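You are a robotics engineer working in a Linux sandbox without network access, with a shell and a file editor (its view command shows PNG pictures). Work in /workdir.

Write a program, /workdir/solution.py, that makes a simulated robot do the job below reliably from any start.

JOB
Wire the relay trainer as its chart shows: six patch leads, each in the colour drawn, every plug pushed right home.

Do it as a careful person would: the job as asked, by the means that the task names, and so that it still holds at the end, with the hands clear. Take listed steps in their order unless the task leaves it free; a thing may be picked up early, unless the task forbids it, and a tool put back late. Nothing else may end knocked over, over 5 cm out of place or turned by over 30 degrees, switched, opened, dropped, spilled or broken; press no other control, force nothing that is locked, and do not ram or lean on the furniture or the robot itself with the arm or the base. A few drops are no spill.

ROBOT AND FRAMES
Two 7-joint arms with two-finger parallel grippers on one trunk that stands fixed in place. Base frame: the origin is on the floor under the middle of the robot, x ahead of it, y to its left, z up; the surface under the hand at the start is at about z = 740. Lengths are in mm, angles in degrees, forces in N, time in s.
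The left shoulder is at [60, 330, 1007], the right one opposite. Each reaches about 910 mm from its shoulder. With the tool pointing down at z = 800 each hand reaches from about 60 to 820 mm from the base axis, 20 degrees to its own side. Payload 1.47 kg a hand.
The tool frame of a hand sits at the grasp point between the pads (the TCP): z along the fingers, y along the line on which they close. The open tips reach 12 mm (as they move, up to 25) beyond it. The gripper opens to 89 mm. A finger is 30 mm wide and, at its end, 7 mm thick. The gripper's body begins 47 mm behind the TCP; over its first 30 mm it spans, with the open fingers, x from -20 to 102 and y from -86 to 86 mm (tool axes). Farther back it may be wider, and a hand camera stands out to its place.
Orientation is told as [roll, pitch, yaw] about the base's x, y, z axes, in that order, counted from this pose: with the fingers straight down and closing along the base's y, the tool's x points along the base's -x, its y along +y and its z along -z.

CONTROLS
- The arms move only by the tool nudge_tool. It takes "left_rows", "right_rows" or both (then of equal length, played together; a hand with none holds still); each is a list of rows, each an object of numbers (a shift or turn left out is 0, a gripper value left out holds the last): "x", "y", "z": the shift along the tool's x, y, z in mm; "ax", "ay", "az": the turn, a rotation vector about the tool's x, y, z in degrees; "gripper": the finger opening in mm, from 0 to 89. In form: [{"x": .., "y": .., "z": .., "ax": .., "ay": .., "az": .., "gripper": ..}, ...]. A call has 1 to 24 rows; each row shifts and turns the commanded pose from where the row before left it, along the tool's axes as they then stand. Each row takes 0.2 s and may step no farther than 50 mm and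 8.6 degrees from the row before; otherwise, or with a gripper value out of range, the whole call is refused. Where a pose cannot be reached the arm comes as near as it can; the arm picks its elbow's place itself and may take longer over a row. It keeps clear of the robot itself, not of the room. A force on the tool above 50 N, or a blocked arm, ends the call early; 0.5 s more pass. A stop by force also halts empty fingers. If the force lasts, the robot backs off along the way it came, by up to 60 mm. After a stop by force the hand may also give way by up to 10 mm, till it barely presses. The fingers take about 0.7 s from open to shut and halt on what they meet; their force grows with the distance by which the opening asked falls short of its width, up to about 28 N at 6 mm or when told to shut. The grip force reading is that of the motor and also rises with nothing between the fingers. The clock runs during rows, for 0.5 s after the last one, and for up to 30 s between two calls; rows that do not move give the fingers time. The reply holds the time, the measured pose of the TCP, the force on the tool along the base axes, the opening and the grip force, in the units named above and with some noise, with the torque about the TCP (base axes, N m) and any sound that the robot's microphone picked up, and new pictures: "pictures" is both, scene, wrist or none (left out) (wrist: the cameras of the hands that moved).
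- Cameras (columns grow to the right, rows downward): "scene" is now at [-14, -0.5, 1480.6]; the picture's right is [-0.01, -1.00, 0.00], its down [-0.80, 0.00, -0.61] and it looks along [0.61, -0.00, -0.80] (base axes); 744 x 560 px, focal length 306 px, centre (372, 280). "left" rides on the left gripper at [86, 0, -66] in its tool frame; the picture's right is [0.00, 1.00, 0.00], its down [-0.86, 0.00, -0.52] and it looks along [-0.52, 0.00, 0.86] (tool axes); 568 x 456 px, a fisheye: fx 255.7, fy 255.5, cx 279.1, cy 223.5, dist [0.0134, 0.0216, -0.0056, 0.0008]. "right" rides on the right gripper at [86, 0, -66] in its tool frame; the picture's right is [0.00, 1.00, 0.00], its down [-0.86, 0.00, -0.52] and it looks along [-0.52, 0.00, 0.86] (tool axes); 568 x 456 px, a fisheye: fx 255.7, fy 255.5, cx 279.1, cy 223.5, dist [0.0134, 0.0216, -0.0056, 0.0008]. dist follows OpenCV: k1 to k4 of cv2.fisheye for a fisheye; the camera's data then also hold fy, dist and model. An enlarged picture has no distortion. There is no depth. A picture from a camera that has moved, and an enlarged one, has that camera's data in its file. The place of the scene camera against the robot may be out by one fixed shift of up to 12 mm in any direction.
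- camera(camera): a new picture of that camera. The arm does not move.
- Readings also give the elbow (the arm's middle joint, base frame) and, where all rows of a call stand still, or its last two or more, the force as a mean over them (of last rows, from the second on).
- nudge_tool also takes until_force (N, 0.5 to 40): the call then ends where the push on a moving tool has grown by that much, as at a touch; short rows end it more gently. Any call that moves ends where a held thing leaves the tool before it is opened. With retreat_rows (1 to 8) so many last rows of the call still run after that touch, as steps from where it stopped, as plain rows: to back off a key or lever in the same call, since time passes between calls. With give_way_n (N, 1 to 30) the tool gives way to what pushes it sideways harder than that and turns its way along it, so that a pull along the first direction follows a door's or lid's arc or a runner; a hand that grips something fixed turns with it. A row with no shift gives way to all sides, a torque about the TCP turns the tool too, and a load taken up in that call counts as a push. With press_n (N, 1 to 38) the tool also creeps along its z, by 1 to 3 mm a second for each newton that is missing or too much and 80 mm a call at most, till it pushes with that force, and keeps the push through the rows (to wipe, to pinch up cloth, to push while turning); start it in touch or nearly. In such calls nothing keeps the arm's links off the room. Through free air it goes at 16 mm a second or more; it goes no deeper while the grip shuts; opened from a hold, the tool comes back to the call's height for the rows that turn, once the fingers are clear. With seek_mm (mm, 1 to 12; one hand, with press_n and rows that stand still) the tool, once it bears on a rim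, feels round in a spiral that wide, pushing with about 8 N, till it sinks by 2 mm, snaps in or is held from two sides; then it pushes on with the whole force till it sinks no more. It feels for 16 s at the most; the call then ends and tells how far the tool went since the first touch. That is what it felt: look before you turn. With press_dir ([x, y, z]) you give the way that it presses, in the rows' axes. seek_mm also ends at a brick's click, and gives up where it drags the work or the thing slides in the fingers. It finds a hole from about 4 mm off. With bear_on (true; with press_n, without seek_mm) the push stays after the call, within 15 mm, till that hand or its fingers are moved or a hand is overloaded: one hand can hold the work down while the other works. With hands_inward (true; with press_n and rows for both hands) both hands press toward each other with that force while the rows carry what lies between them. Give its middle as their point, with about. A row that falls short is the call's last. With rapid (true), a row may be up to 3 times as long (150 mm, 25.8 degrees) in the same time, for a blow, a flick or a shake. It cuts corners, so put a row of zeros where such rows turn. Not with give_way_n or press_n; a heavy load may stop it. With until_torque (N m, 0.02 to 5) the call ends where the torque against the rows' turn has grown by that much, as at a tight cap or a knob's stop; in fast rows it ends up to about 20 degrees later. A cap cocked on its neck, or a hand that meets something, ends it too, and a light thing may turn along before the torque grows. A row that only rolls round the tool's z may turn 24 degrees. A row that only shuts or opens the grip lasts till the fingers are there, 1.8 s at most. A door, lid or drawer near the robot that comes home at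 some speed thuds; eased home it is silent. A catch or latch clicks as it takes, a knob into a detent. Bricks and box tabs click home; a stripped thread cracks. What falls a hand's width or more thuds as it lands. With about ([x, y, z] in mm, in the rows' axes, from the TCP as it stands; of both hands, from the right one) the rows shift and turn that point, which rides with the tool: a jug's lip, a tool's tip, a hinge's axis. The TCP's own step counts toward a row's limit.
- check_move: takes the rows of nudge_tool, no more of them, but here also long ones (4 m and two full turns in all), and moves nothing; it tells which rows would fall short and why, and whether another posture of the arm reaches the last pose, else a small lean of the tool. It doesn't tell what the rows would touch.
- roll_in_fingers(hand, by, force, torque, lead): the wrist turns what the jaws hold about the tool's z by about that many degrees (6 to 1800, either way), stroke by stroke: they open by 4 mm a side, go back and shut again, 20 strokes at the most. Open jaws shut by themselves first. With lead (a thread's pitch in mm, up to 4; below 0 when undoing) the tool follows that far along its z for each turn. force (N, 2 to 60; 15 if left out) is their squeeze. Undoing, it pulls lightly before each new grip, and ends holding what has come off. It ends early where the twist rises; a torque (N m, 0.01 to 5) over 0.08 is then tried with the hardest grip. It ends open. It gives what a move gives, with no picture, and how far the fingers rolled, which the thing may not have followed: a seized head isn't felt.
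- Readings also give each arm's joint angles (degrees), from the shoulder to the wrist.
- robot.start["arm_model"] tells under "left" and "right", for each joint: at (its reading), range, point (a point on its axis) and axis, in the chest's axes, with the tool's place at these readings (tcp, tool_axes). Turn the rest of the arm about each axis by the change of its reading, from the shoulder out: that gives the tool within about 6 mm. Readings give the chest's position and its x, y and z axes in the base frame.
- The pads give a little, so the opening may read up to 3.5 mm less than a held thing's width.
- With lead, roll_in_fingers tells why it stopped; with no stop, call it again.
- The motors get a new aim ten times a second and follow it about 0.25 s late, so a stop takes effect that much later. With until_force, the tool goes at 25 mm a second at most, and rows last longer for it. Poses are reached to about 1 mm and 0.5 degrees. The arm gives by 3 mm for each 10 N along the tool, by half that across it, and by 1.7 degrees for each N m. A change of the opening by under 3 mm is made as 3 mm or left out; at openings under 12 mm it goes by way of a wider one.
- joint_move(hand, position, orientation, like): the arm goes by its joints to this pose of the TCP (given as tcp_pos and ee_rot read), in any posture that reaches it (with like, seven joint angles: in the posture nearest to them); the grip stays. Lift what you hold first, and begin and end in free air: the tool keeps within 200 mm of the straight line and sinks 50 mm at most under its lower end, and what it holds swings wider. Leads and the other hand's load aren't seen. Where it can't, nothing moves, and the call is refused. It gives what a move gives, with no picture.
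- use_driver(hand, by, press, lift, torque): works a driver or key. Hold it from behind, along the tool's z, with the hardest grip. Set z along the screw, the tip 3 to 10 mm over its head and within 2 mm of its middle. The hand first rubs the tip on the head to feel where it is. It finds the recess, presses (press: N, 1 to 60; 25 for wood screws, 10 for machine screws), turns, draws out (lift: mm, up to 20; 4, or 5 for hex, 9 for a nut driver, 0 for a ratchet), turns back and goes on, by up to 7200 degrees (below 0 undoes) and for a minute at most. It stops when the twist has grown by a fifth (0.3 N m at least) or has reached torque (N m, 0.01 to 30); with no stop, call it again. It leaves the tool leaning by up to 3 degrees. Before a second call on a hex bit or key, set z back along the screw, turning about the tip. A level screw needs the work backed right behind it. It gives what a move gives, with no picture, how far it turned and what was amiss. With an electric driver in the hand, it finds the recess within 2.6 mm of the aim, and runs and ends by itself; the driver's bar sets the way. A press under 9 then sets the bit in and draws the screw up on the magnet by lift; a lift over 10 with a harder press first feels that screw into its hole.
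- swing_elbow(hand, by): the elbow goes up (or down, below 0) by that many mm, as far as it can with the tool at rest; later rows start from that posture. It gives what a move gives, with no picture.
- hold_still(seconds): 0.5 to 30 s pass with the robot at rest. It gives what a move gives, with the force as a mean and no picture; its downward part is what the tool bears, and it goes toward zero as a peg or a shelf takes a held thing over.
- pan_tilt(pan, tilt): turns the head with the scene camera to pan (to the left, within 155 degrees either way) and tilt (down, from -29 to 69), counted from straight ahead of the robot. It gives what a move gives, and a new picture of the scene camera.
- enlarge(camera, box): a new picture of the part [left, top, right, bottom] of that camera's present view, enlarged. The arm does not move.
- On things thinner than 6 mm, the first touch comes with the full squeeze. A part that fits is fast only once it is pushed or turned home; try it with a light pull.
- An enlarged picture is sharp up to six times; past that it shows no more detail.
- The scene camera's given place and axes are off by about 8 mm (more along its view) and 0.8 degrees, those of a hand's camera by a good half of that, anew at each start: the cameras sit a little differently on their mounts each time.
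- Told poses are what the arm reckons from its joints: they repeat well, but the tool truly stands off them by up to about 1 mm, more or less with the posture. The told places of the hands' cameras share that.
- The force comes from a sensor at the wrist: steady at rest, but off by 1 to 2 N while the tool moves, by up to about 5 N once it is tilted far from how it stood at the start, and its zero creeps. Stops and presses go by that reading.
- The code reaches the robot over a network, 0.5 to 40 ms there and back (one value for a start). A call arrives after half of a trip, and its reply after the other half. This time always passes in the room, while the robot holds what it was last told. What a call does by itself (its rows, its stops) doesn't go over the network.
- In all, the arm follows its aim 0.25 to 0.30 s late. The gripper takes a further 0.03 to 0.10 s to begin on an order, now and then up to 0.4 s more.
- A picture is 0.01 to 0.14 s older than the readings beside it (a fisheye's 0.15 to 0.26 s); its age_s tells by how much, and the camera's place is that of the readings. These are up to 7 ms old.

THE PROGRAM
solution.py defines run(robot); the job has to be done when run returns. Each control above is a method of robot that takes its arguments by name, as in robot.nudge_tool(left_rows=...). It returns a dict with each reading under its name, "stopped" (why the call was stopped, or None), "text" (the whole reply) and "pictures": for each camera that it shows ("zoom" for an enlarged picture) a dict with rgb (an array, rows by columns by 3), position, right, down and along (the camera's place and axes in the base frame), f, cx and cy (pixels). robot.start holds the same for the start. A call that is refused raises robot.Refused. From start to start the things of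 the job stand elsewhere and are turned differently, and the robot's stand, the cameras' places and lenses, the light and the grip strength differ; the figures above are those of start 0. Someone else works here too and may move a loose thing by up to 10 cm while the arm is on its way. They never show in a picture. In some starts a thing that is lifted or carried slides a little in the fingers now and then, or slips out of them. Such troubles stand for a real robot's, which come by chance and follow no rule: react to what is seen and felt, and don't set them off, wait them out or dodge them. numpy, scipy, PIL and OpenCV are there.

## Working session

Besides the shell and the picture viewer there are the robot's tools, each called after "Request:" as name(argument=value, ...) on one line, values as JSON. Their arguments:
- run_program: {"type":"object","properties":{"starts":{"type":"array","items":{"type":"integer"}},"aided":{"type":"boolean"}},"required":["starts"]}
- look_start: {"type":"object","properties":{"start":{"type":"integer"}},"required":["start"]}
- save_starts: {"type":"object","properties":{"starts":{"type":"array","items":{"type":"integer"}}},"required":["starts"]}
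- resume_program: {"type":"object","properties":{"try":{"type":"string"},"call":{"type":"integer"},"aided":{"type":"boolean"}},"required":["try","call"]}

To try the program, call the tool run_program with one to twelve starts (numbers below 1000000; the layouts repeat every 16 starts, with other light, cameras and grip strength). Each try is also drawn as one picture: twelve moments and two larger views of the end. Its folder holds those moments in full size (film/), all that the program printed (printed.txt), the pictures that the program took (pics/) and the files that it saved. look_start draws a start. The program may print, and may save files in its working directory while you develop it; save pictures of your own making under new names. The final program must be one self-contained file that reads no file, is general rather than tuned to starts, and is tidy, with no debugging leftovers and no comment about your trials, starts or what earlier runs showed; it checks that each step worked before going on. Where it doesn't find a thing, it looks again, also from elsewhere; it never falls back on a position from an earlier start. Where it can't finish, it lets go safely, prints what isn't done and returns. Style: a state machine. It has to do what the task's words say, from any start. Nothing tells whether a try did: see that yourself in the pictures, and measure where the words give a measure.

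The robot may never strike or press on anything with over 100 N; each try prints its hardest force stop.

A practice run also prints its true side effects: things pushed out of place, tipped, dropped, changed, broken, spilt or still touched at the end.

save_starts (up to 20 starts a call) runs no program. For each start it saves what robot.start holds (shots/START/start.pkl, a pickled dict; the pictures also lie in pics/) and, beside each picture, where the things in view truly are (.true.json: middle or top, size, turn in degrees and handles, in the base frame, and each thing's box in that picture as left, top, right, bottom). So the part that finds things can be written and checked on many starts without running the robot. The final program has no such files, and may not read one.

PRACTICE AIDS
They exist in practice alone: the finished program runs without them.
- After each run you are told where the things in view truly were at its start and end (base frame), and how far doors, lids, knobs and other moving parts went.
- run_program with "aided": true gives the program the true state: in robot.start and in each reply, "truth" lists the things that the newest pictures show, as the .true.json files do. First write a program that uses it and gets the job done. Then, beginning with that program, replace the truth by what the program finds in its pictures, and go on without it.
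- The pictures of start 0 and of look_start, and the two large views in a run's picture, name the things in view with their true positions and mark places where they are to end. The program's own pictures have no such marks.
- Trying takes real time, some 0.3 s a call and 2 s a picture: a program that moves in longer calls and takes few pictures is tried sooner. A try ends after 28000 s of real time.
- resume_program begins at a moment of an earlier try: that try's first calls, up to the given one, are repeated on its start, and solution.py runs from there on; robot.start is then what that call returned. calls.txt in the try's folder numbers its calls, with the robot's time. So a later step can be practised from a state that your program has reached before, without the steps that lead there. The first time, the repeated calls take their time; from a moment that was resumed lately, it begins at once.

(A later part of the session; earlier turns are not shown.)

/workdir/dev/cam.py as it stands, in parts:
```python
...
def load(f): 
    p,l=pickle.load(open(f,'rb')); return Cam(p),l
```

View /workdir/v/m.png

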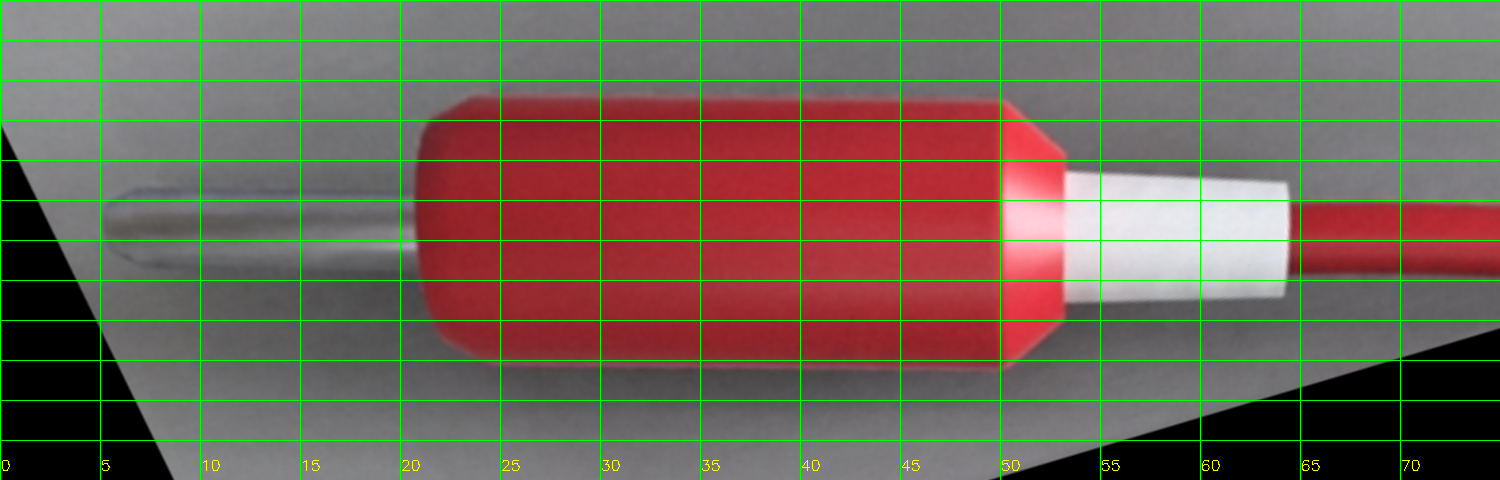

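```bash
cd /workdir; ls; ls dev runs; cat dev/base.py dev/kin.py dev/poses.py
```

```text
dev
pics
runs
shots
solution.py
start0
v
dev:
base.py
cal0.pkl
cam.py
e1.py
e2.py
e3.py
e4.py
e5.py
e6.py
e7.py
kin.py
last.sh
mont.py
poses.py
t1.py
t2.py
t3.py
t4.py
t5.py
t6.py

runs:
002_start0
003_start0
004_start0
005_start0
006_start2
007_start0
008_start0
009_start0
010_start0
011_start0
import numpy as np, cv2, time, pickle
from scipy.spatial.transform import Rotation as Rot
R0=np.diag([-1.,1,-1])
def rpy2R(r): return Rot.from_euler('xyz',r,degrees=True).as_matrix()@R0
def R2rpy(R): return Rot.from_matrix(R@R0).as_euler('xyz',degrees=True)
def rv(v): return Rot.from_rotvec(np.radians(v)).as_matrix()
class Bot:
    def __init__(s,robot):
        s.r=robot; s.last=robot.start; s.n=0
    def pose(s,h): return np.array(s.last[h+'_tcp_pos'],float), rpy2R(s.last[h+'_ee_rot'])
    def call(s,name,**k):
        t=time.time()
        s.last=getattr(s.r,name)(**k); s.n+=1
        s.dt=time.time()-t
        return s.last
    def rows(s,h,p1,R1,step=40,ang=8,grip=None,start=None):
        p0,Ra=start or s.pose(h)
        w=Rot.from_matrix(Ra.T@R1).as_rotvec(degrees=True)
        n=max(1,int(np.ceil(max(np.linalg.norm(p1-p0)/step,np.linalg.norm(w)/ang))))
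        rows=[];R=Ra
        for i in range(n):
            d=R.T@(p1-p0)/n
            row=dict(x=d[0],y=d[1],z=d[2],ax=w[0]/n,ay=w[1]/n,az=w[2]/n)
            row={k:float(v) for k,v in row.items()}
            if grip is not None: row['gripper']=grip
            rows.append(row); R=R@rv(w/n)
        return rows
    def move(s,h,p1,R1=None,step=40,ang=8,grip=None,**k):
        p1=np.array(p1,float)
        if R1 is None: R1=s.pose(h)[1]
        rows=s.rows(h,p1,R1,step,ang,grip)
        while rows:
            s.call('nudge_tool',**{h+'_rows':rows[:24]},**k); rows=rows[24:]
            if s.last['stopped']: break
        p,R=s.pose(h)
        print(h,'move',p1.round(1),'err',(p-p1).round(1),Rot.from_matrix(R@R1.T).as_rotvec(degrees=True).round(1),'F',s.last[h+'_force'],'w',s.last[h+'_gripper_width'],s.last['stopped'],'t',s.last['time_s'],'rt %.1f'%s.dt,'q',s.last[h+'_joint angles'])
    def grip(s,h,w,n=1):
        s.call('nudge_tool',**{h+'_rows':[{'gripper':w}]+[{}]*(n-1)})
        print(h,'grip',w,s.last[h+'_gripper_width'],s.last[h+'_grip_force'],s.last[h+'_force'])
    def pic(s,c,name=None,box=None):
        if box is None: r=s.r.camera(camera=c); p=r['pictures'][c]
        else: r=s.r.enlarge(camera=c,box=box); p=r['pictures']['zoom']
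        if name: pickle.dump((p,{k:v for k,v in s.last.items() if k!='pictures'}),open(name+'.pkl','wb'))
        return p
import numpy as np, pickle
from scipy.spatial.transform import Rotation as Rot
def rod(a,t):
    K=np.array([[0,-a[2],a[1]],[a[2],0,-a[0]],[-a[1],a[0],0]])
    return np.eye(3)+np.sin(t)*K+(1-np.cos(t))*K@K
class Arm:
    def __init__(s,start,h):
        m=start['arm_model'][h]; c=np.array(start['chest position']); A=np.array(start['chest axes']).T
        s.q0=np.array(m['at']); s.rng=np.array(m['range'])
        s.pt=np.array(m['point'])@A.T+c; s.ax=np.array(m['axis'])@A.T; s.ax/=np.linalg.norm(s.ax,axis=1)[:,None]
        s.tcp=A@np.array(m['tcp'])+c; u,_,v=np.linalg.svd(A@np.array(m['tool_axes']).T); s.R=u@v
    def fk(s,q):
        R=np.eye(3);t=np.zeros(3);P=[];X=[]
        for i in range(7):
            P.append(R@s.pt[i]+t);X.append(R@s.ax[i])
            r=rod(s.ax[i],np.radians(q[i]-s.q0[i])); t=t+R@(s.pt[i]-r@s.pt[i]); R=R@r
        return R@s.tcp+t,R@s.R,np.array(P),np.array(X)
    def ik(s,p,R,q,n=60,mar=3):
        q=np.array(q,float)
        for it in range(n):
            pp,RR,P,X=s.fk(q)
            e=np.r_[(p-pp)/250,Rot.from_matrix(R@RR.T).as_rotvec()]
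            if np.linalg.norm(e)<1e-3: break
            J=np.vstack([np.cross(X,pp-P).T/250,X.T])
            dq=J.T@np.linalg.solve(J@J.T+np.eye(6)*2e-3,e)
            dq*=min(1,.3/np.abs(dq).max())
            q=np.clip(q+np.degrees(dq),s.rng[:,0]+mar,s.rng[:,1]-mar)
        return q,np.linalg.norm(e)*250
def graspR(pin_az,lean,roll=0):
    u=np.array([np.cos(np.radians(pin_az)),np.sin(np.radians(pin_az)),0]); z=np.array([0,0,-1.]); x=-u; y=np.cross(z,x)
    R=np.c_[x,y,z]@rv([0,-lean,0])
    return rv(u*roll)@R
def insR(az,lean):
    w=np.array([np.cos(np.radians(az)),np.sin(np.radians(az)),0]); x=np.array([0,0,1.]); y=np.cross(w,x)
    return np.c_[x,y,w]@rv([0,-lean,0])
def jm(b,h,p,R,like):
    b.call('joint_move',hand=h,position=[float(v) for v in p],orientation=[float(v) for v in R2rpy(R)],like=like)
    pp,RR=b.pose(h)
    print('jm',h,(pp-p).round(1),b.last[h+'_joint angles'],b.last['time_s'],'rt %.1f'%b.dt,b.last['stopped'])
def touch(b,h,d,dist,f=3,step=2):
    p,R=b.pose(h)
    b.call('nudge_tool',**{h+'_rows':b.rows(h,p+np.array(d)*dist,R,step)},until_force=f)
    print('touch',b.last[h+'_tcp_pos'],b.last[h+'_force'],b.last[h+'_torque'],b.last['stopped'],b.last[h+'_gripper_width'])
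CAMP=np.array([86.,0,-66]); CAMR=np.array([[0,1.,0],[-.8566,0,-.516],[-.516,0,.8566]]).T
def look_pose(eye,target,up=(0,0,1)):
    a=np.array(target,float)-eye; a/=np.linalg.norm(a)
    d=np.array(up,float); d=d-a*(d@a); d/=np.linalg.norm(d)
    C=np.c_[np.cross(d,a),d,a]; R=C@CAMR.T
    u,_,v=np.linalg.svd(R);R=u@v
    return np.array(eye)-R@CAMP,R
def zoom_at(b,h,P,half,name=None):
    p,R=b.pose(h); q=(np.array(P)-(p+R@CAMP))@(R@CAMR)
    r=np.hypot(q[0],q[1])+1e-9;t=np.arctan2(r,q[2]); u=279+255.7*t*q[0]/r;v=223.5+255.7*t*q[1]/r
    return b.pic(h,name,[int(u-half),int(v-half),int(u+half),int(v+half)])
def rep(b,h,tag=''):
    L=b.last
    print(tag,L[h+'_tcp_pos'],L[h+'_ee_rot'],L[h+'_force'],L[h+'_torque'],L[h+'_gripper_width'],L[h+'_grip_force'],L['stopped'],[l for l in L['text'].split('\n') if not l.startswith(('left_','right_','chest','head','time')) and 'joints allow' not in l])
def push(b,h,F0,fmax,n=30,dz=2):
    R0_=b.pose(h)[1]
    for i in range(n):
        p,R=b.pose(h)
        F=np.array(b.last[h+'_force'])-F0
        d=R.T@np.array([.2*F[0],.3*F[1],-dz]); w=Rot.from_matrix(R.T@R0_).as_rotvec(degrees=True)*.8
        b.call('nudge_tool',**{h+'_rows':[dict(x=d[0],y=d[1],z=d[2],ax=w[0],ay=w[1],az=w[2])]})
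        rep(b,h)
        if b.last[h+'_force'][2]-F0[2]>fmax or b.last['stopped']: break
```

```bash
cd /workdir; cat dev/cam.py dev/mont.py dev/last.sh dev/t4.py dev/e7.py; ls shots/0 shots/0/pics; cat shots/0/pics/*scene*.true.json | head -c 3000
```

```text
import numpy as np, cv2, pickle
class Cam:
    def __init__(s,p):
        s.p=np.array(p['position'],float)
        A=np.array([p['right'],p['down'],p['along']],float).T
        u,_,v=np.linalg.svd(A); s.R=u@v
        s.f=np.array([p['f'],p.get('fy',p['f'])]); s.c=np.array([p['cx'],p['cy']])
        s.k=np.array(p['dist']) if p.get('model')=='fisheye' else None
        s.rgb=p.get('rgb')
    def proj(s,P):
        q=(np.asarray(P,float)-s.p)@s.R
        if s.k is None: return q[...,:2]/q[...,2:]*s.f+s.c
        r=np.hypot(q[...,0],q[...,1])+1e-9; t=np.arctan2(r,q[...,2]); t2=t*t
        d=t*(1+t2*(s.k[0]+t2*(s.k[1]+t2*(s.k[2]+t2*s.k[3]))))
        return q[...,:2]*(d/r)[...,None]*s.f+s.c
    def ray(s,uv):
        m=(np.asarray(uv,float)-s.c)/s.f
        if s.k is None: q=np.concatenate([m,np.ones(m.shape[:-1]+(1,))],-1)
        else:
            d=np.hypot(m[...,0],m[...,1])+1e-9; t=d.copy()
            for _ in range(12):
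                t2=t*t; t=d/(1+t2*(s.k[0]+t2*(s.k[1]+t2*(s.k[2]+t2*s.k[3]))))
            q=np.concatenate([m*(np.sin(t)/d)[...,None],np.cos(t)[...,None]],-1)
        q=q/np.linalg.norm(q,axis=-1,keepdims=True)
        return q@s.R.T
    def hit(s,uv,z):
        d=s.ray(uv); return s.p+d*((z-s.p[2])/d[...,2])[...,None]
def tri(cams,uvs):
    A=np.zeros((3,3));b=np.zeros(3)
    for c,uv in zip(cams,uvs):
        d=c.ray(uv); M=np.eye(3)-np.outer(d,d); A+=M; b+=M@c.p
    return np.linalg.solve(A,b)
def load(f): 
    p,l=pickle.load(open(f,'rb')); return Cam(p),l
import sys,cv2,numpy as np
def mont(files,out,cols=3,w=568,h=456):
    ims=[]
    for f in files:
        im=cv2.imread(f) if isinstance(f,str) else f
        s=min(w/im.shape[1],h/im.shape[0])
        im=cv2.resize(im,None,fx=s,fy=s,interpolation=cv2.INTER_AREA if s<1 else cv2.INTER_CUBIC)
        c=np.zeros((h,w,3),np.uint8); c[:im.shape[0],:im.shape[1]]=im[:h,:w]
        if isinstance(f,str): cv2.putText(c,f.split('/')[-1][:-4],(5,16),0,.5,(0,255,0),1)
        ims.append(c)
    while len(ims)%cols: ims.append(np.zeros((h,w,3),np.uint8))
    cv2.imwrite(out,np.vstack([np.hstack(ims[i:i+cols]) for i in range(0,len(ims),cols)]))
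if __name__=='__main__':
    mont(sys.argv[3:],'/workdir/v/m.png',int(sys.argv[1]),int(sys.argv[2]),int(int(sys.argv[2])*.803))
#!/bin/bash
# usage: last.sh run cols width  -> montage of all non-initial pictures
d=$(ls -d /workdir/runs/$1*|head -1)
python3 /workdir/dev/mont.py ${2:-4} ${3:-450} $(ls $d/pics/*.png | grep -v /000_ | sed -n "${4:-1},${5:-20}p")
from cam import *
from base import rpy2R,rv
from scipy.optimize import least_squares
np.set_printoptions(precision=2,suppress=True,linewidth=160)
d='/workdir/runs/011_start0/'
def ortho(c,o,ex,ey,W,H,s=1.):
    g=np.stack(np.meshgrid(np.arange(W),np.arange(H)),-1)*s
    P=o+g[...,:1]*ex+g[...,1:]*ey
    uv=c.proj(P).astype(np.float32)
    return cv2.remap(c.rgb,uv[...,0],uv[...,1],cv2.INTER_LINEAR)
L=np.array([[-7,150],[-7,106],[-7,50],[-7,-6],[-7,-50],[-7,-150],[-69,150],[-69,106],[-69,50],[-69,-6],[-69,-50],[-69,-94],[-69,-150]],float)
a=np.radians(2);S=np.c_[L@np.array([[np.cos(a),np.sin(a)],[-np.sin(a),np.cos(a)]])+[636,26],np.full(13,786.)]
T=np.zeros((57,57),np.float32); yy,xx=np.mgrid[-28:29,-28:29]*.5; T=np.clip((np.hypot(xx,yy)-9.3)*2+.5,0,1).astype(np.float32)
obs=[];cams={}
for h in ('left','right'):
    for k in range(6):
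        c,l=load(d+f'c{h}{k}.pkl'); cams[h,k]=c
        for i,P in enumerate(S):
            im=ortho(c,P-[26,26,0],np.array([1,0,0]),np.array([0,1,0]),105,105,.5).min(2).astype(np.float32)
            r=cv2.matchTemplate(im,T,cv2.TM_CCOEFF_NORMED); _,v,_,(x,y)=cv2.minMaxLoc(r)
            if v>.8 and 0<x<48 and 0<y<48:
                sx=(r[y,x-1]-r[y,x+1])/(2*(r[y,x-1]+r[y,x+1]-2*v)); sy=(r[y-1,x]-r[y+1,x])/(2*(r[y-1,x]+r[y+1,x]-2*v))
                obs.append((h,k,i,c.proj(P+[(x+sx-24)*.5,(y+sy-24)*.5,0])))
        print(h,k,sum(o[:2]==(h,k) for o in obs))
import copy
def fix(c,x):
    c=copy.copy(c); c.p=c.p+c.R@x[:3]; c.R=c.R@rv(x[3:]); return c
def res(x):
    P=np.c_[x[12:38].reshape(13,2),np.full(13,x[38])]
    cc={k:fix(c,x[:6] if k[0]=='left' else x[6:12]) for k,c in cams.items()}
    return np.concatenate([cc[h,k].proj(P[i])-uv for h,k,i,uv in obs])
r=least_squares(res,np.r_[np.zeros(12),S[:,:2].ravel(),786],loss='soft_l1',f_scale=.5)
x=r.x;print(x[:6],x[6:12],x[38],np.std(r.fun))
P=x[12:38].reshape(13,2); e=P[6]-P[12]; e/=np.linalg.norm(e); print(np.degrees(np.arctan2(e[1],e[0]))); print(P[0])
print(((P-[636,26])@np.array([[e[1],-e[0]],e]).T).T)
R=r.fun.reshape(-1,2)
for key in cams: m=[o[:2]==key for o in obs]; print(key,R[m].mean(0),R[m].std(0))
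pickle.dump(x,open('/workdir/dev/cal0.pkl','wb'))
ims=[]
for name,ax in (('g_sidez',0),('g_front13',1),('g_front28',1)):
    c,l=load(d+name+'.pkl'); c0,_=load(d+'g_side.pkl'); c1=fix(c0,x[6:12]); c.R=c1.R@c0.R.T@c.R; c.p=c1.p
    p=np.array(l['left_tcp_pos']);Rt=rpy2R(l['left_ee_rot'])
    im=ortho(c,p+Rt[:,2]*40+Rt[:,ax]*110,-Rt[:,2],-Rt[:,ax],600,550,.4)
    im=(255*(im/255.)**.55).astype(np.uint8)
    for v in range(40,-200,-20): cv2.line(im,(int((40-v)/.4),0),(int((40-v)/.4),549),(0,255,0),1); cv2.putText(im,str(v),(int((40-v)/.4)+2,545),0,.4,(255,255,0))
    for v in range(100,-110,-20): cv2.line(im,(0,int((110-v)/.4)),(599,int((110-v)/.4)),(0,255,0),1); cv2.putText(im,str(v),(2,int((110-v)/.4)-2),0,.4,(255,255,0))
    ims.append(im)
c,l=load(d+'g_side.pkl');c=fix(c,x[6:12])
from kin import Arm
A=Arm(pickle.load(open('/workdir/shots/0/start.pkl','rb')),'left')
p,Rt,PP,X=A.fk(l['left_joint angles']); print((PP-p)@Rt)
im=ortho(c,p+Rt[:,2]*40+Rt[:,0]*200,-Rt[:,2],-Rt[:,0],600,550,.8)
for v in range(40,-440,-40): cv2.line(im,(int((40-v)/.8),0),(int((40-v)/.8),549),(0,255,0),1); cv2.putText(im,str(v),(int((40-v)/.8)+2,545),0,.4,(255,255,0))
for v in range(200,-240,-40): cv2.line(im,(0,int((200-v)/.8)),(599,int((200-v)/.8)),(0,255,0),1); cv2.putText(im,str(v),(2,int((200-v)/.8)-2),0,.4,(255,255,0))
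ims.append(im)
cv2.imwrite('/workdir/v/m.png',np.vstack([np.hstack(ims[:2]),np.hstack(ims[2:])])[...,::-1])
def szoom(b,P,half,name):
    p=b.r.start['pictures']['scene']
    P=np.array(P)-p['position']; u=p['cx']+p['f']*P@p['right']/(P@p['along']);v=p['cy']+p['f']*P@p['down']/(P@p['along'])
    return b.pic('scene',name,[int(u-half),int(v-half),int(u+half),int(v+half)])
def run(robot):
    b=Bot(robot)
    np.set_printoptions(precision=1,suppress=True)
    A={h:Arm(robot.start,h) for h in ('left','right')}
    def jq(h,p,R,like):
        q,e=A[h].ik(np.array(p,float),R,like); print('ik',q,e)
        jm(b,h,np.array(p,float),R,[float(v) for v in q])
    def park(h,s): jq(h,[380,s*600,1000],graspR(180,0),[-40,0,0,120,0,60,-40])
    park('left',1);park('right',-1)
    b.pic('scene','s0')
    szoom(b,[850,26,900],80,'chart')
    szoom(b,[620,26,780],150,'table')
    C=np.array([610,26,786.])
    for h,s in (('left',1),('right',-1)):
        k=0
        for p,R,like in [(C+[0,s*60,130],graspR(0,0),[20,30,0,90,0,60,-150]),(C+[-10,s*110,130],graspR(s*90,0),[20,30,0,90,0,60,-70]),(C+[-90,0,150],graspR(180,0),[20,30,0,90,0,60,20]),(C+[-20,-s*20,110],graspR(-s*90,10),[20,30,0,90,0,60,110]),(C+[-40,s*20,120],insR(-s*25,50),[30,10,0,120,0,0,0]),(C+[-30,s*20,70],insR(-s*25,20),[30,30,0,120,0,-50,0])]:
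            jq(h,p,R,like); b.pic(h,f'c{h}{k}');k+=1
        if h=='left':
            b.grip('left',13,1)
            jq(h,[560,0,950],insR(0,0),[60,30,0,120,0,-70,0])
            szoom(b,[450,0,950],90,'g_top')
            jq(h,[560,200,900],insR(0,0),[20,30,0,140,0,-70,0])
            p,RR=look_pose(np.array([480,-130,900.]),[480,200,900])
            jq('right',p,RR,[-12,54,57,92,-20,29,134])
            b.pic('right','g_side')
            zoom_at(b,'right',[500,200,900],90,'g_sidez')
            b.move('left',[560,200,900],rv([60,0,0])@insR(0,0))
            b.move('left',[560,200,900],rv([-90,0,0])@insR(0,0))
            zoom_at(b,'right',[500,200,900],90,'g_front13')
            b.grip('left',28,1)
            zoom_at(b,'right',[500,200,900],90,'g_front28')
            park('right',-1)
            b.move('left',[560,200,1000])
        park(h,s)
shots/0:
pics
start.pkl

shots/0/pics:
000_left.json
000_left.png
000_left.true.json
000_right.json
000_right.png
000_right.true.json
000_scene.json
000_scene.png
000_scene.true.json
{"time_s": 0.0, "things": [{"name": "red patch lead", "centre": [422.0, 284.0, 743.0], "corners": [[473.0, 202.0, 746.0], [416.0, 361.0, 742.0], [382.0, 347.0, 742.0], [427.0, 188.0, 746.0]], "top_z": 747.0, "box": [240, 298, 306, 330]}, {"name": "red plug", "centre": [436.0, 162.0, 746.0], "size": [13.0, 13.0, 59.0], "yaw": 57.0, "tilt": 90, "foot_top_z": [740.0, 753.0], "box": [306, 307, 327, 314]}, {"name": "red plug", "centre": [482.0, 176.0, 746.0], "size": [13.0, 13.0, 59.0], "yaw": 52.0, "tilt": 90, "foot_top_z": [740.0, 753.0], "box": [303, 293, 323, 300]}, {"name": "red patch lead", "centre": [643.0, -383.0, 743.0], "corners": [[683.0, -295.0, 746.0], [636.0, -287.0, 746.0], [615.0, -458.0, 742.0], [643.0, -463.0, 742.0]], "top_z": 747.0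, "box": [465, 244, 523, 263]}, {"name": "red plug", "centre": [640.0, -260.0, 746.0], "size": [13.0, 13.0, 59.0], "yaw": 134.0, "tilt": 90, "foot_top_z": [740.0, 753.0], "box": [447, 251, 466, 256]}, {"name": "red plug", "centre": [688.0, -268.0, 746.0], "size": [13.0, 13.0, 59.0], "yaw": 12.0, "tilt": 90, "foot_top_z": [740.0, 753.0], "box": [451, 241, 466, 245]}, {"name": "yellow patch lead", "centre": [629.0, 383.0, 743.0], "corners": [[648.0, 462.0, 742.0], [614.0, 460.0, 742.0], [600.0, 291.0, 746.0], [648.0, 289.0, 746.0]], "top_z": 747.0, "box": [226, 252, 283, 266]}, {"name": "yellow plug", "centre": [599.0, 263.0, 746.0], "size": [13.0, 13.0, 59.0], "yaw": 140.0, "tilt": 90, "foot_top_z": [740.0, 753.0], "box": [279, 263, 299, 267]}, {"name": "yellow plug", "centre": [647.0, 261.0, 746.0], "size": [13.0, 13.0, 59.0], "yaw": 96.0, "tilt": 90, "foot_top_z": [740.0, 753.0], "box": [283, 252, 301, 256]}, {"name": "yellow patch lead", "centre": [791.0, -301.0, 743.0], "corners": [[846.0, -222.0, 746.0], [801.0, -206.0, 746.0], [750.0, -365.0, 742.0], [783.0, -375.0, 742.0]], "top_z": 747.0, "box": [441, 219, 485, 232]}, {"name": "yellow plug", "centre": [811.0, -180.0, 746.0], "size": [13.0, 13.0, 59.0], "yaw": 144.0, "tilt": 90, "foot_top_z": [740.0, 753.0]}, {"name": "yellow plug", "centre": [856.0, -197.0, 746.0], "size": [13.0, 13.0, 59.0], "yaw": 7.0, "tilt": 90, "foot_top_z": [740.0, 753.0]}, {"name": "blue patch lead", "centre": [754.0, 401.0, 743.0], "corners": [[774.0, 475.0, 742.0], [736.0, 470.0, 742.0], [724.0, 309.0, 746.0], [772.0, 306.0, 746.0]], "top_z": 747.0, "box": [236, 226, 284, 238]}, {"name": "blue plug", "centre": [722.0, 282.0, 746.0], "size": [13.0, 13.0, 59.0], "yaw": 25.0, "tilt": 90, "foot_top_z": [740.0, 753.0], "box": [281, 235, 298, 239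]}, {"name": "blue plug", "centre": [770.0, 279.0, 746.0], "size": [13.0, 13.0, 59.0], "yaw": 111.0, "tilt": 90, "foot_top_z": [740.0, 753.0], "box": [284, 225, 301, 229]}, {"name": "blue patch lead", "centre": [471.0, -330.0, 743.0], "corners": [[512.0, -243.0, 746.0], [465.0, -234.0, 746.0], [441.0, -406.0, 742.0], [474.0, -408.0, 742.0]], "top_z": 747.0, "box": [458, 286, 522, 310]}]}
```

View /workdir/start0/pics/000_scene.png

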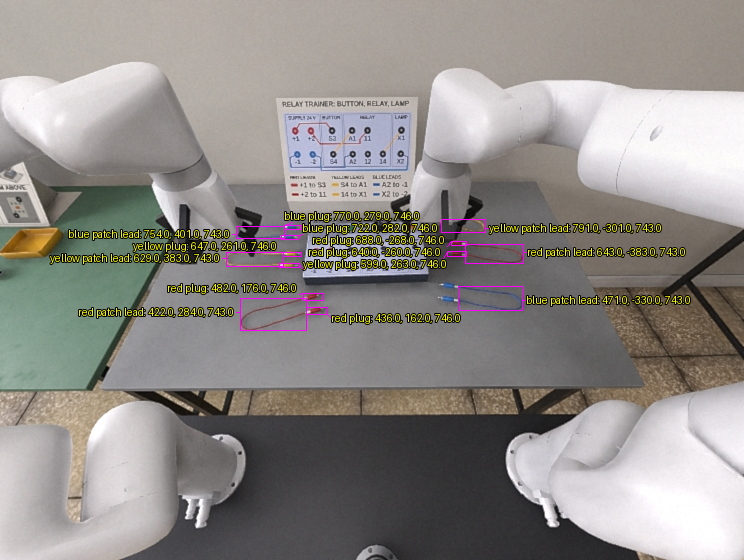

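```bash
cd /workdir; ls runs/011_start0 runs/011_start0/pics | head -80; dev/last.sh 011 3 640 1 9
```

```text
runs/011_start0:
calls.txt
chart.pkl
cleft0.pkl
cleft1.pkl
cleft2.pkl
cleft3.pkl
cleft4.pkl
cleft5.pkl
cright0.pkl
cright1.pkl
cright2.pkl
cright3.pkl
cright4.pkl
cright5.pkl
film
film.png
g_front13.pkl
g_front28.pkl
g_side.pkl
g_sidez.pkl
g_top.pkl
pics
printed.txt
s0.pkl
solution.py
table.pkl

runs/011_start0/pics:
000_left.json
000_left.png
000_right.json
000_right.png
000_scene.json
000_scene.png
004_scene.json
004_scene.png
005_zoom.json
005_zoom.png
006_zoom.json
006_zoom.png
008_left.json
008_left.png
011_left.json
011_left.png
013_left.json
013_left.png
016_left.json
016_left.png
018_left.json
018_left.png
020_left.json
020_left.png
024_zoom.json
024_zoom.png
028_right.json
028_right.png
029_zoom.json
029_zoom.png
033_zoom.json
033_zoom.png
035_zoom.json
035_zoom.png
042_right.json
042_right.png
044_right.json
044_right.png
047_right.json
047_right.png
049_right.json
049_right.png
051_right.json
051_right.png
054_right.json
054_right.png
```

View /workdir/v/m.png

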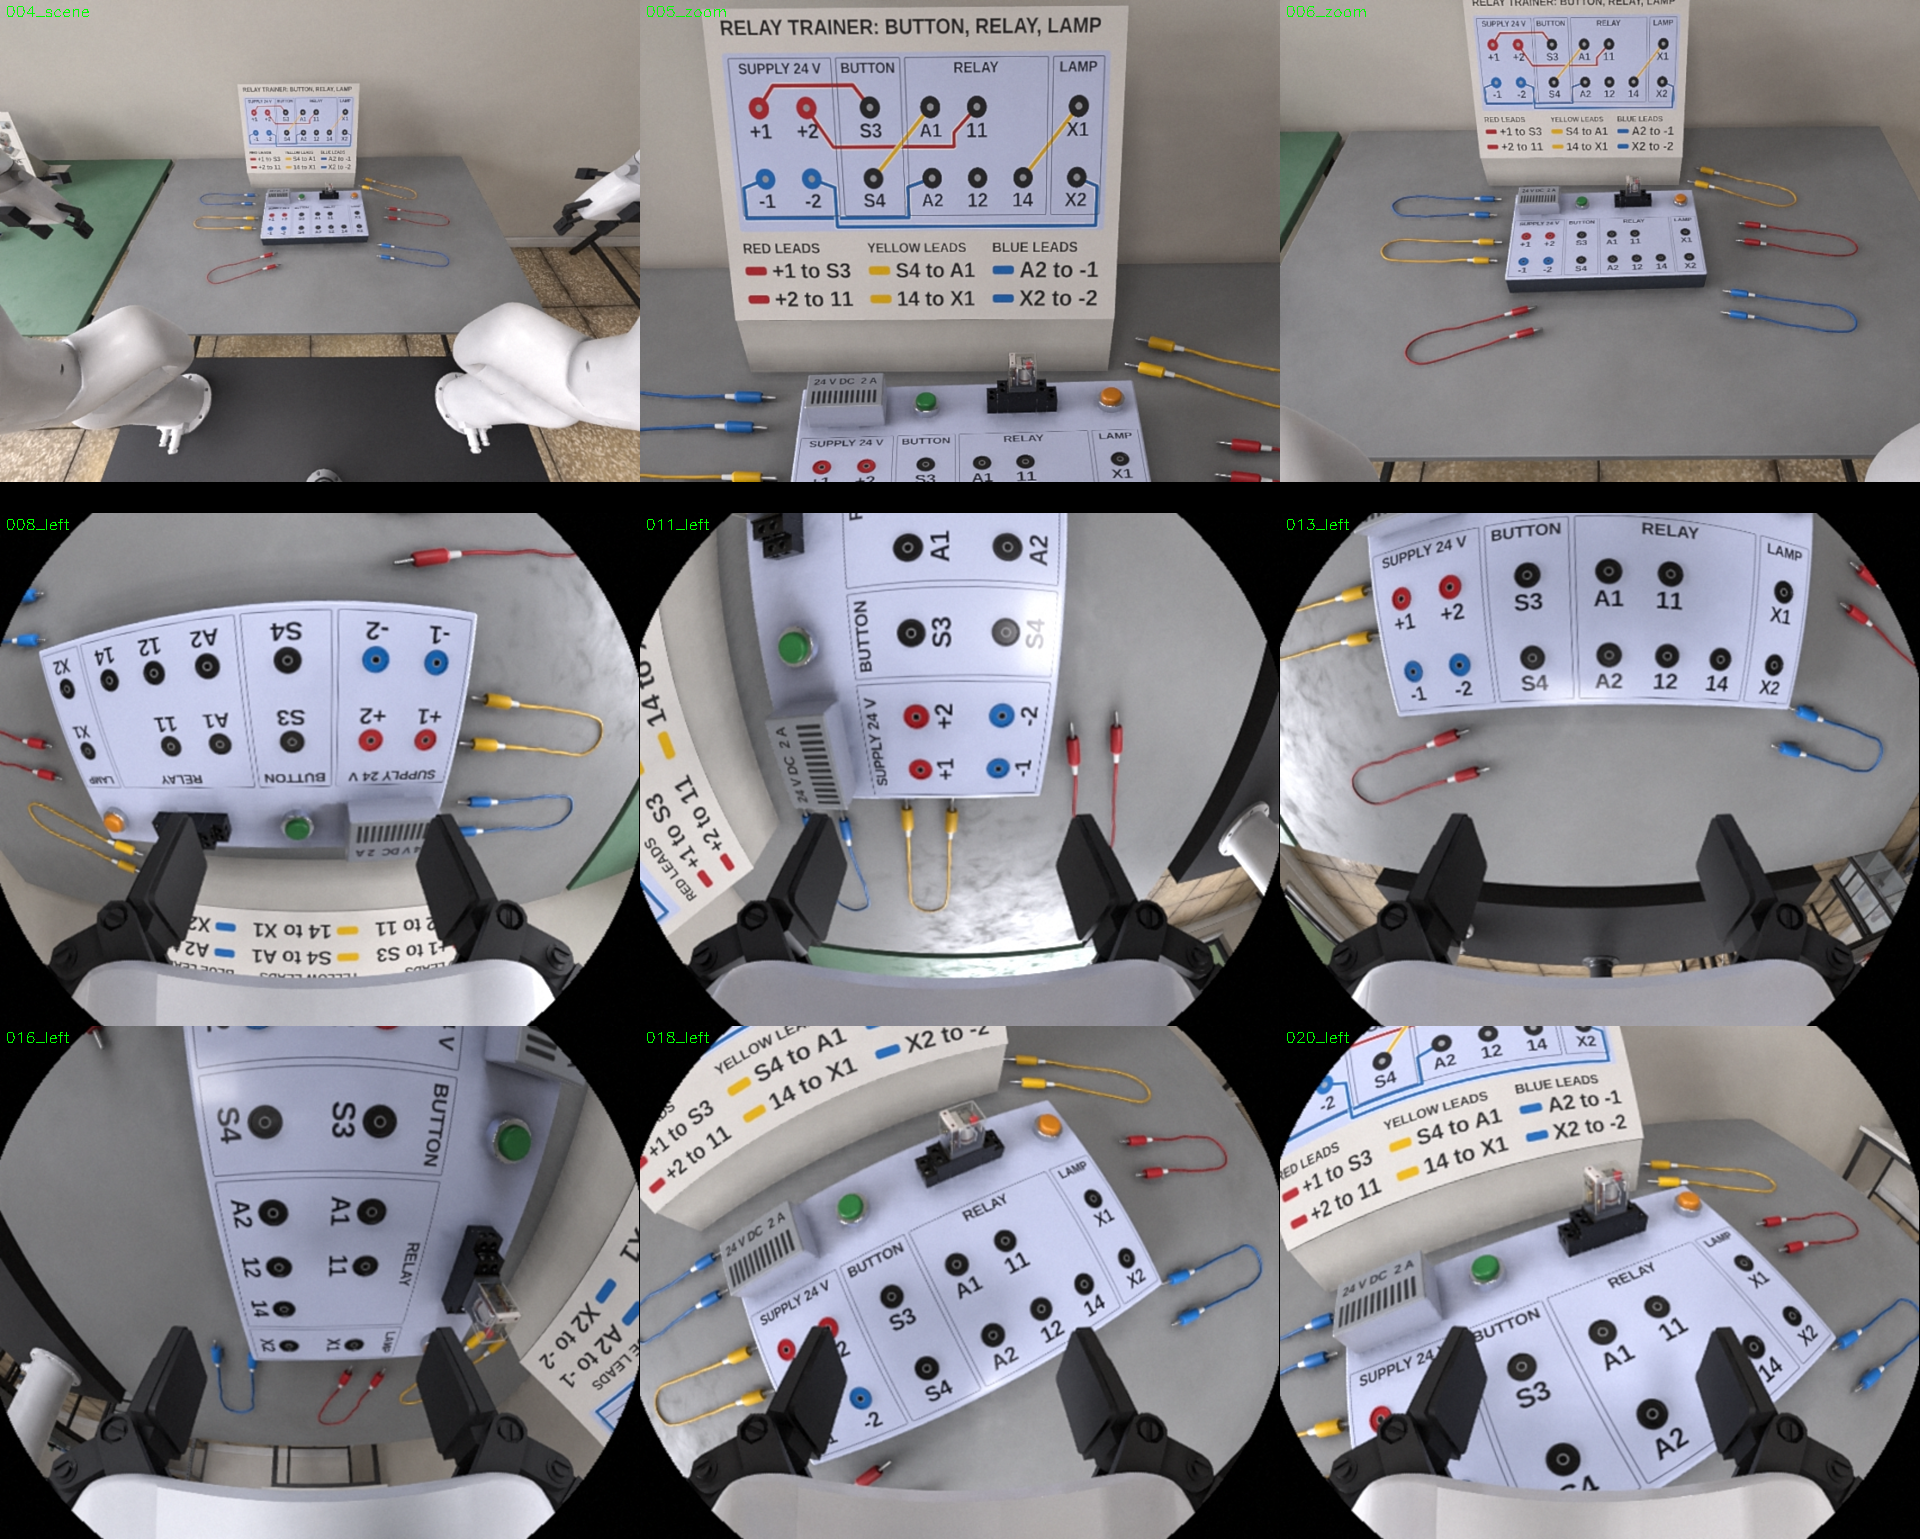

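```bash
cd /workdir; ls runs/007_start0/*.pkl runs/007_start0/pics/*.png; cat runs/007_start0/printed.txt | cut -c1-220 | head -30; dev/last.sh 007 3 600 1 9; python3 - <<'E'
import json,glob,numpy as np
for s in range(16):
    T={}
    for f in glob.glob(f'/workdir/shots/{s}/pics/*.true.json'):
        for t in json.load(open(f))['things']:
            T[(t['name'],tuple(t['centre']))]=t
    tr=[t for (n,c),t in T.items() if 'trainer' in n]
    ch=[t for (n,c),t in T.items() if 'chart' in n]
    P=sorted([(c[1]<(tr[0]['centre'][1] if tr else 0),c[0],c[1],n[0]) for (n,c) in T if 'plug' in n])
    print(s,[(t['centre'][:2],t.get('yaw')) for t in tr],[(t['centre'][:2],t.get('yaw')) for t in ch],' '.join(f'{p[3]}{p[1]:.0f},{p[2]:.0f}' for p in P))
E
```

```text
runs/007_start0/d.pkl
runs/007_start0/d2.pkl
runs/007_start0/f.pkl
runs/007_start0/pics/000_left.png
runs/007_start0/pics/000_right.png
runs/007_start0/pics/000_scene.png
runs/007_start0/pics/015_left.png
runs/007_start0/pics/016_zoom.png
runs/007_start0/pics/017_zoom.png
runs/007_start0/pics/018_scene.png
ik [ 12.6  -6.5   5.7 149.3  35.4  30.   95.5] 0.24840177948486092
jm left [ 0.3 -0.5 -0.6] [18.7, -6.3, -0.3, 149.3, 34.2, 29.6, 96.3] 5.4 rt 3.0 None
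left move [432.5 173.4 778.6] err [-0.5  0.3  0.3] [0.  0.2 0.3] F [0.4, 0.2, 0.3] w 27.7 None t 6.9 rt 0.9 q [20.3, 6.3, 1.1, 148.5, 51.8, 19.7, 80.3]
touch [432.3, 173.9, 768.8] [0.3, 0.6, 1.0] [-0.01, 0.08, -0.03] stopped in row 7 (left hand): the force on the tool changed by as much as was asked; the commanded pose now lies on the row's line, as far along as the too
left move [432.3 173.9 769.1] err [ 0.   0.  -0.3] [-0.   0.1 -0. ] F [0.5, 0.4, 0.6] w 27.7 None t 9.6 rt 0.4 q [13.4, 8.5, 8.3, 148.1, 53.4, 17.8, 78.4]
left grip 0 12.9 27.9 [0.7, 0.4, 0.7]
left move [432.4 173.9 828.9] err [-0.2  0.7  0.8] [-0.   0.1 -0. ] F [0.5, 0.1, 0.1] w 12.9 None t 12.1 rt 1.8 q [13.3, -3.3, 5.6, 149.7, 38.5, 26.9, 92.8]
tip [-32.2  -0.2  36.3]
ik [ 12.5   9.3   6.8 120.8  -1.4  50.    0.2] 0.0038838039410483043
jm left [0.1 0.2 0.3] [10.0, 9.3, 9.5, 120.9, -2.1, 49.9, 0.6] 14.6 rt 4.7 None
ik [ 17.8  27.4  -1.7 148.4   1.1 -65.8   0.7] 0.019016996675017724
jm left [-0.  -0.2 -0.2] [16.7, 27.5, -0.5, 148.4, 1.1, -65.8, 0.1] 17.6 rt 5.4 None
left move [601.6 183.8 838.7] err [0.1 0.2 0.1] [ 0.1 -0.  -0.1] F [0.4, 1.4, 1.6] w 12.9 None t 18.8 rt 2.4 q [15.8, 40.6, -0.8, 140.2, -0.1, -70.8, 0.4]
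jm right [-0.  -0.1  0.3] [-12.6, 54.4, 57.8, 92.6, -20.3, 29.7, 134.3] 25.1 rt 6.9 None
0 [] [] r436,162 r482,176 y599,263 y647,261 b722,282 b770,279 r640,-260 r688,-268 y811,-180 y856,-197
1 [] [] r528,165 r574,179 y622,174 y668,160 b726,179 b769,158 r614,-321 r662,-320 y717,-356 y761,-336
2 [] [] r450,97 r498,105 y612,185 y661,181 b707,200 b756,203 r630,-321 r678,-328 y718,-339 y764,-352
3 [] [] r410,123 r458,119 y643,269 y690,262 b771,281 b819,284 r623,-259 r669,-247 y735,-253 y776,-231
4 [] [] r479,160 r516,190 y644,158 y687,176 b733,190 b776,207 r626,-343 r674,-343 y716,-339 y764,-337
5 [] [] r578,117 r624,130 y665,138 y713,142 b773,120 b820,116 r678,-417 r723,-400 y827,-402 y867,-428
6 [] [] r517,132 r564,141 y606,150 y654,157 b737,115 b778,139 r642,-419 r689,-430 y731,-405 y778,-402
7 [] [] r503,286 r551,286 y643,282 y690,275 b785,269 b830,287 r632,-275 r672,-271 y729,-254 y776,-249
8 [] [] r516,301 r560,279 y603,271 y654,262 b726,285 b774,287 r626,-260 r673,-251 y740,-278 y787,-283
9 [] [] r559,182 r605,195 y678,208 y723,192 b826,171 b874,169 r678,-335 r725,-320 y784,-320 y828,-301
10 [] [] r413,141 r461,144 y631,219 y675,199 b766,194 b814,188 r627,-290 r675,-290 y727,-290 y773,-275
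11 [] [] r560,120 r606,105 y666,122 y708,112 b753,101 b802,97 r697,-385 r745,-386 y802,-378 y850,-379
12 [] [] r538,276 r584,290 y645,264 y693,271 b767,243 b814,233 r632,-255 r679,-266 y727,-261 y774,-264
13 [] [] r586,243 r634,237 y694,210 y740,210 b782,227 b829,236 r677,-334 r722,-339 y771,-295 y819,-300
14 [] [] r516,112 r562,98 y644,134 y692,137 b726,122 b773,119 r637,-449 r680,-422 y746,-427 y790,-444
15 [] [] r521,240 r566,257 y643,241 y691,234 b759,211 b807,213 r626,-292 r674,-297 y716,-285 y764,-286
```

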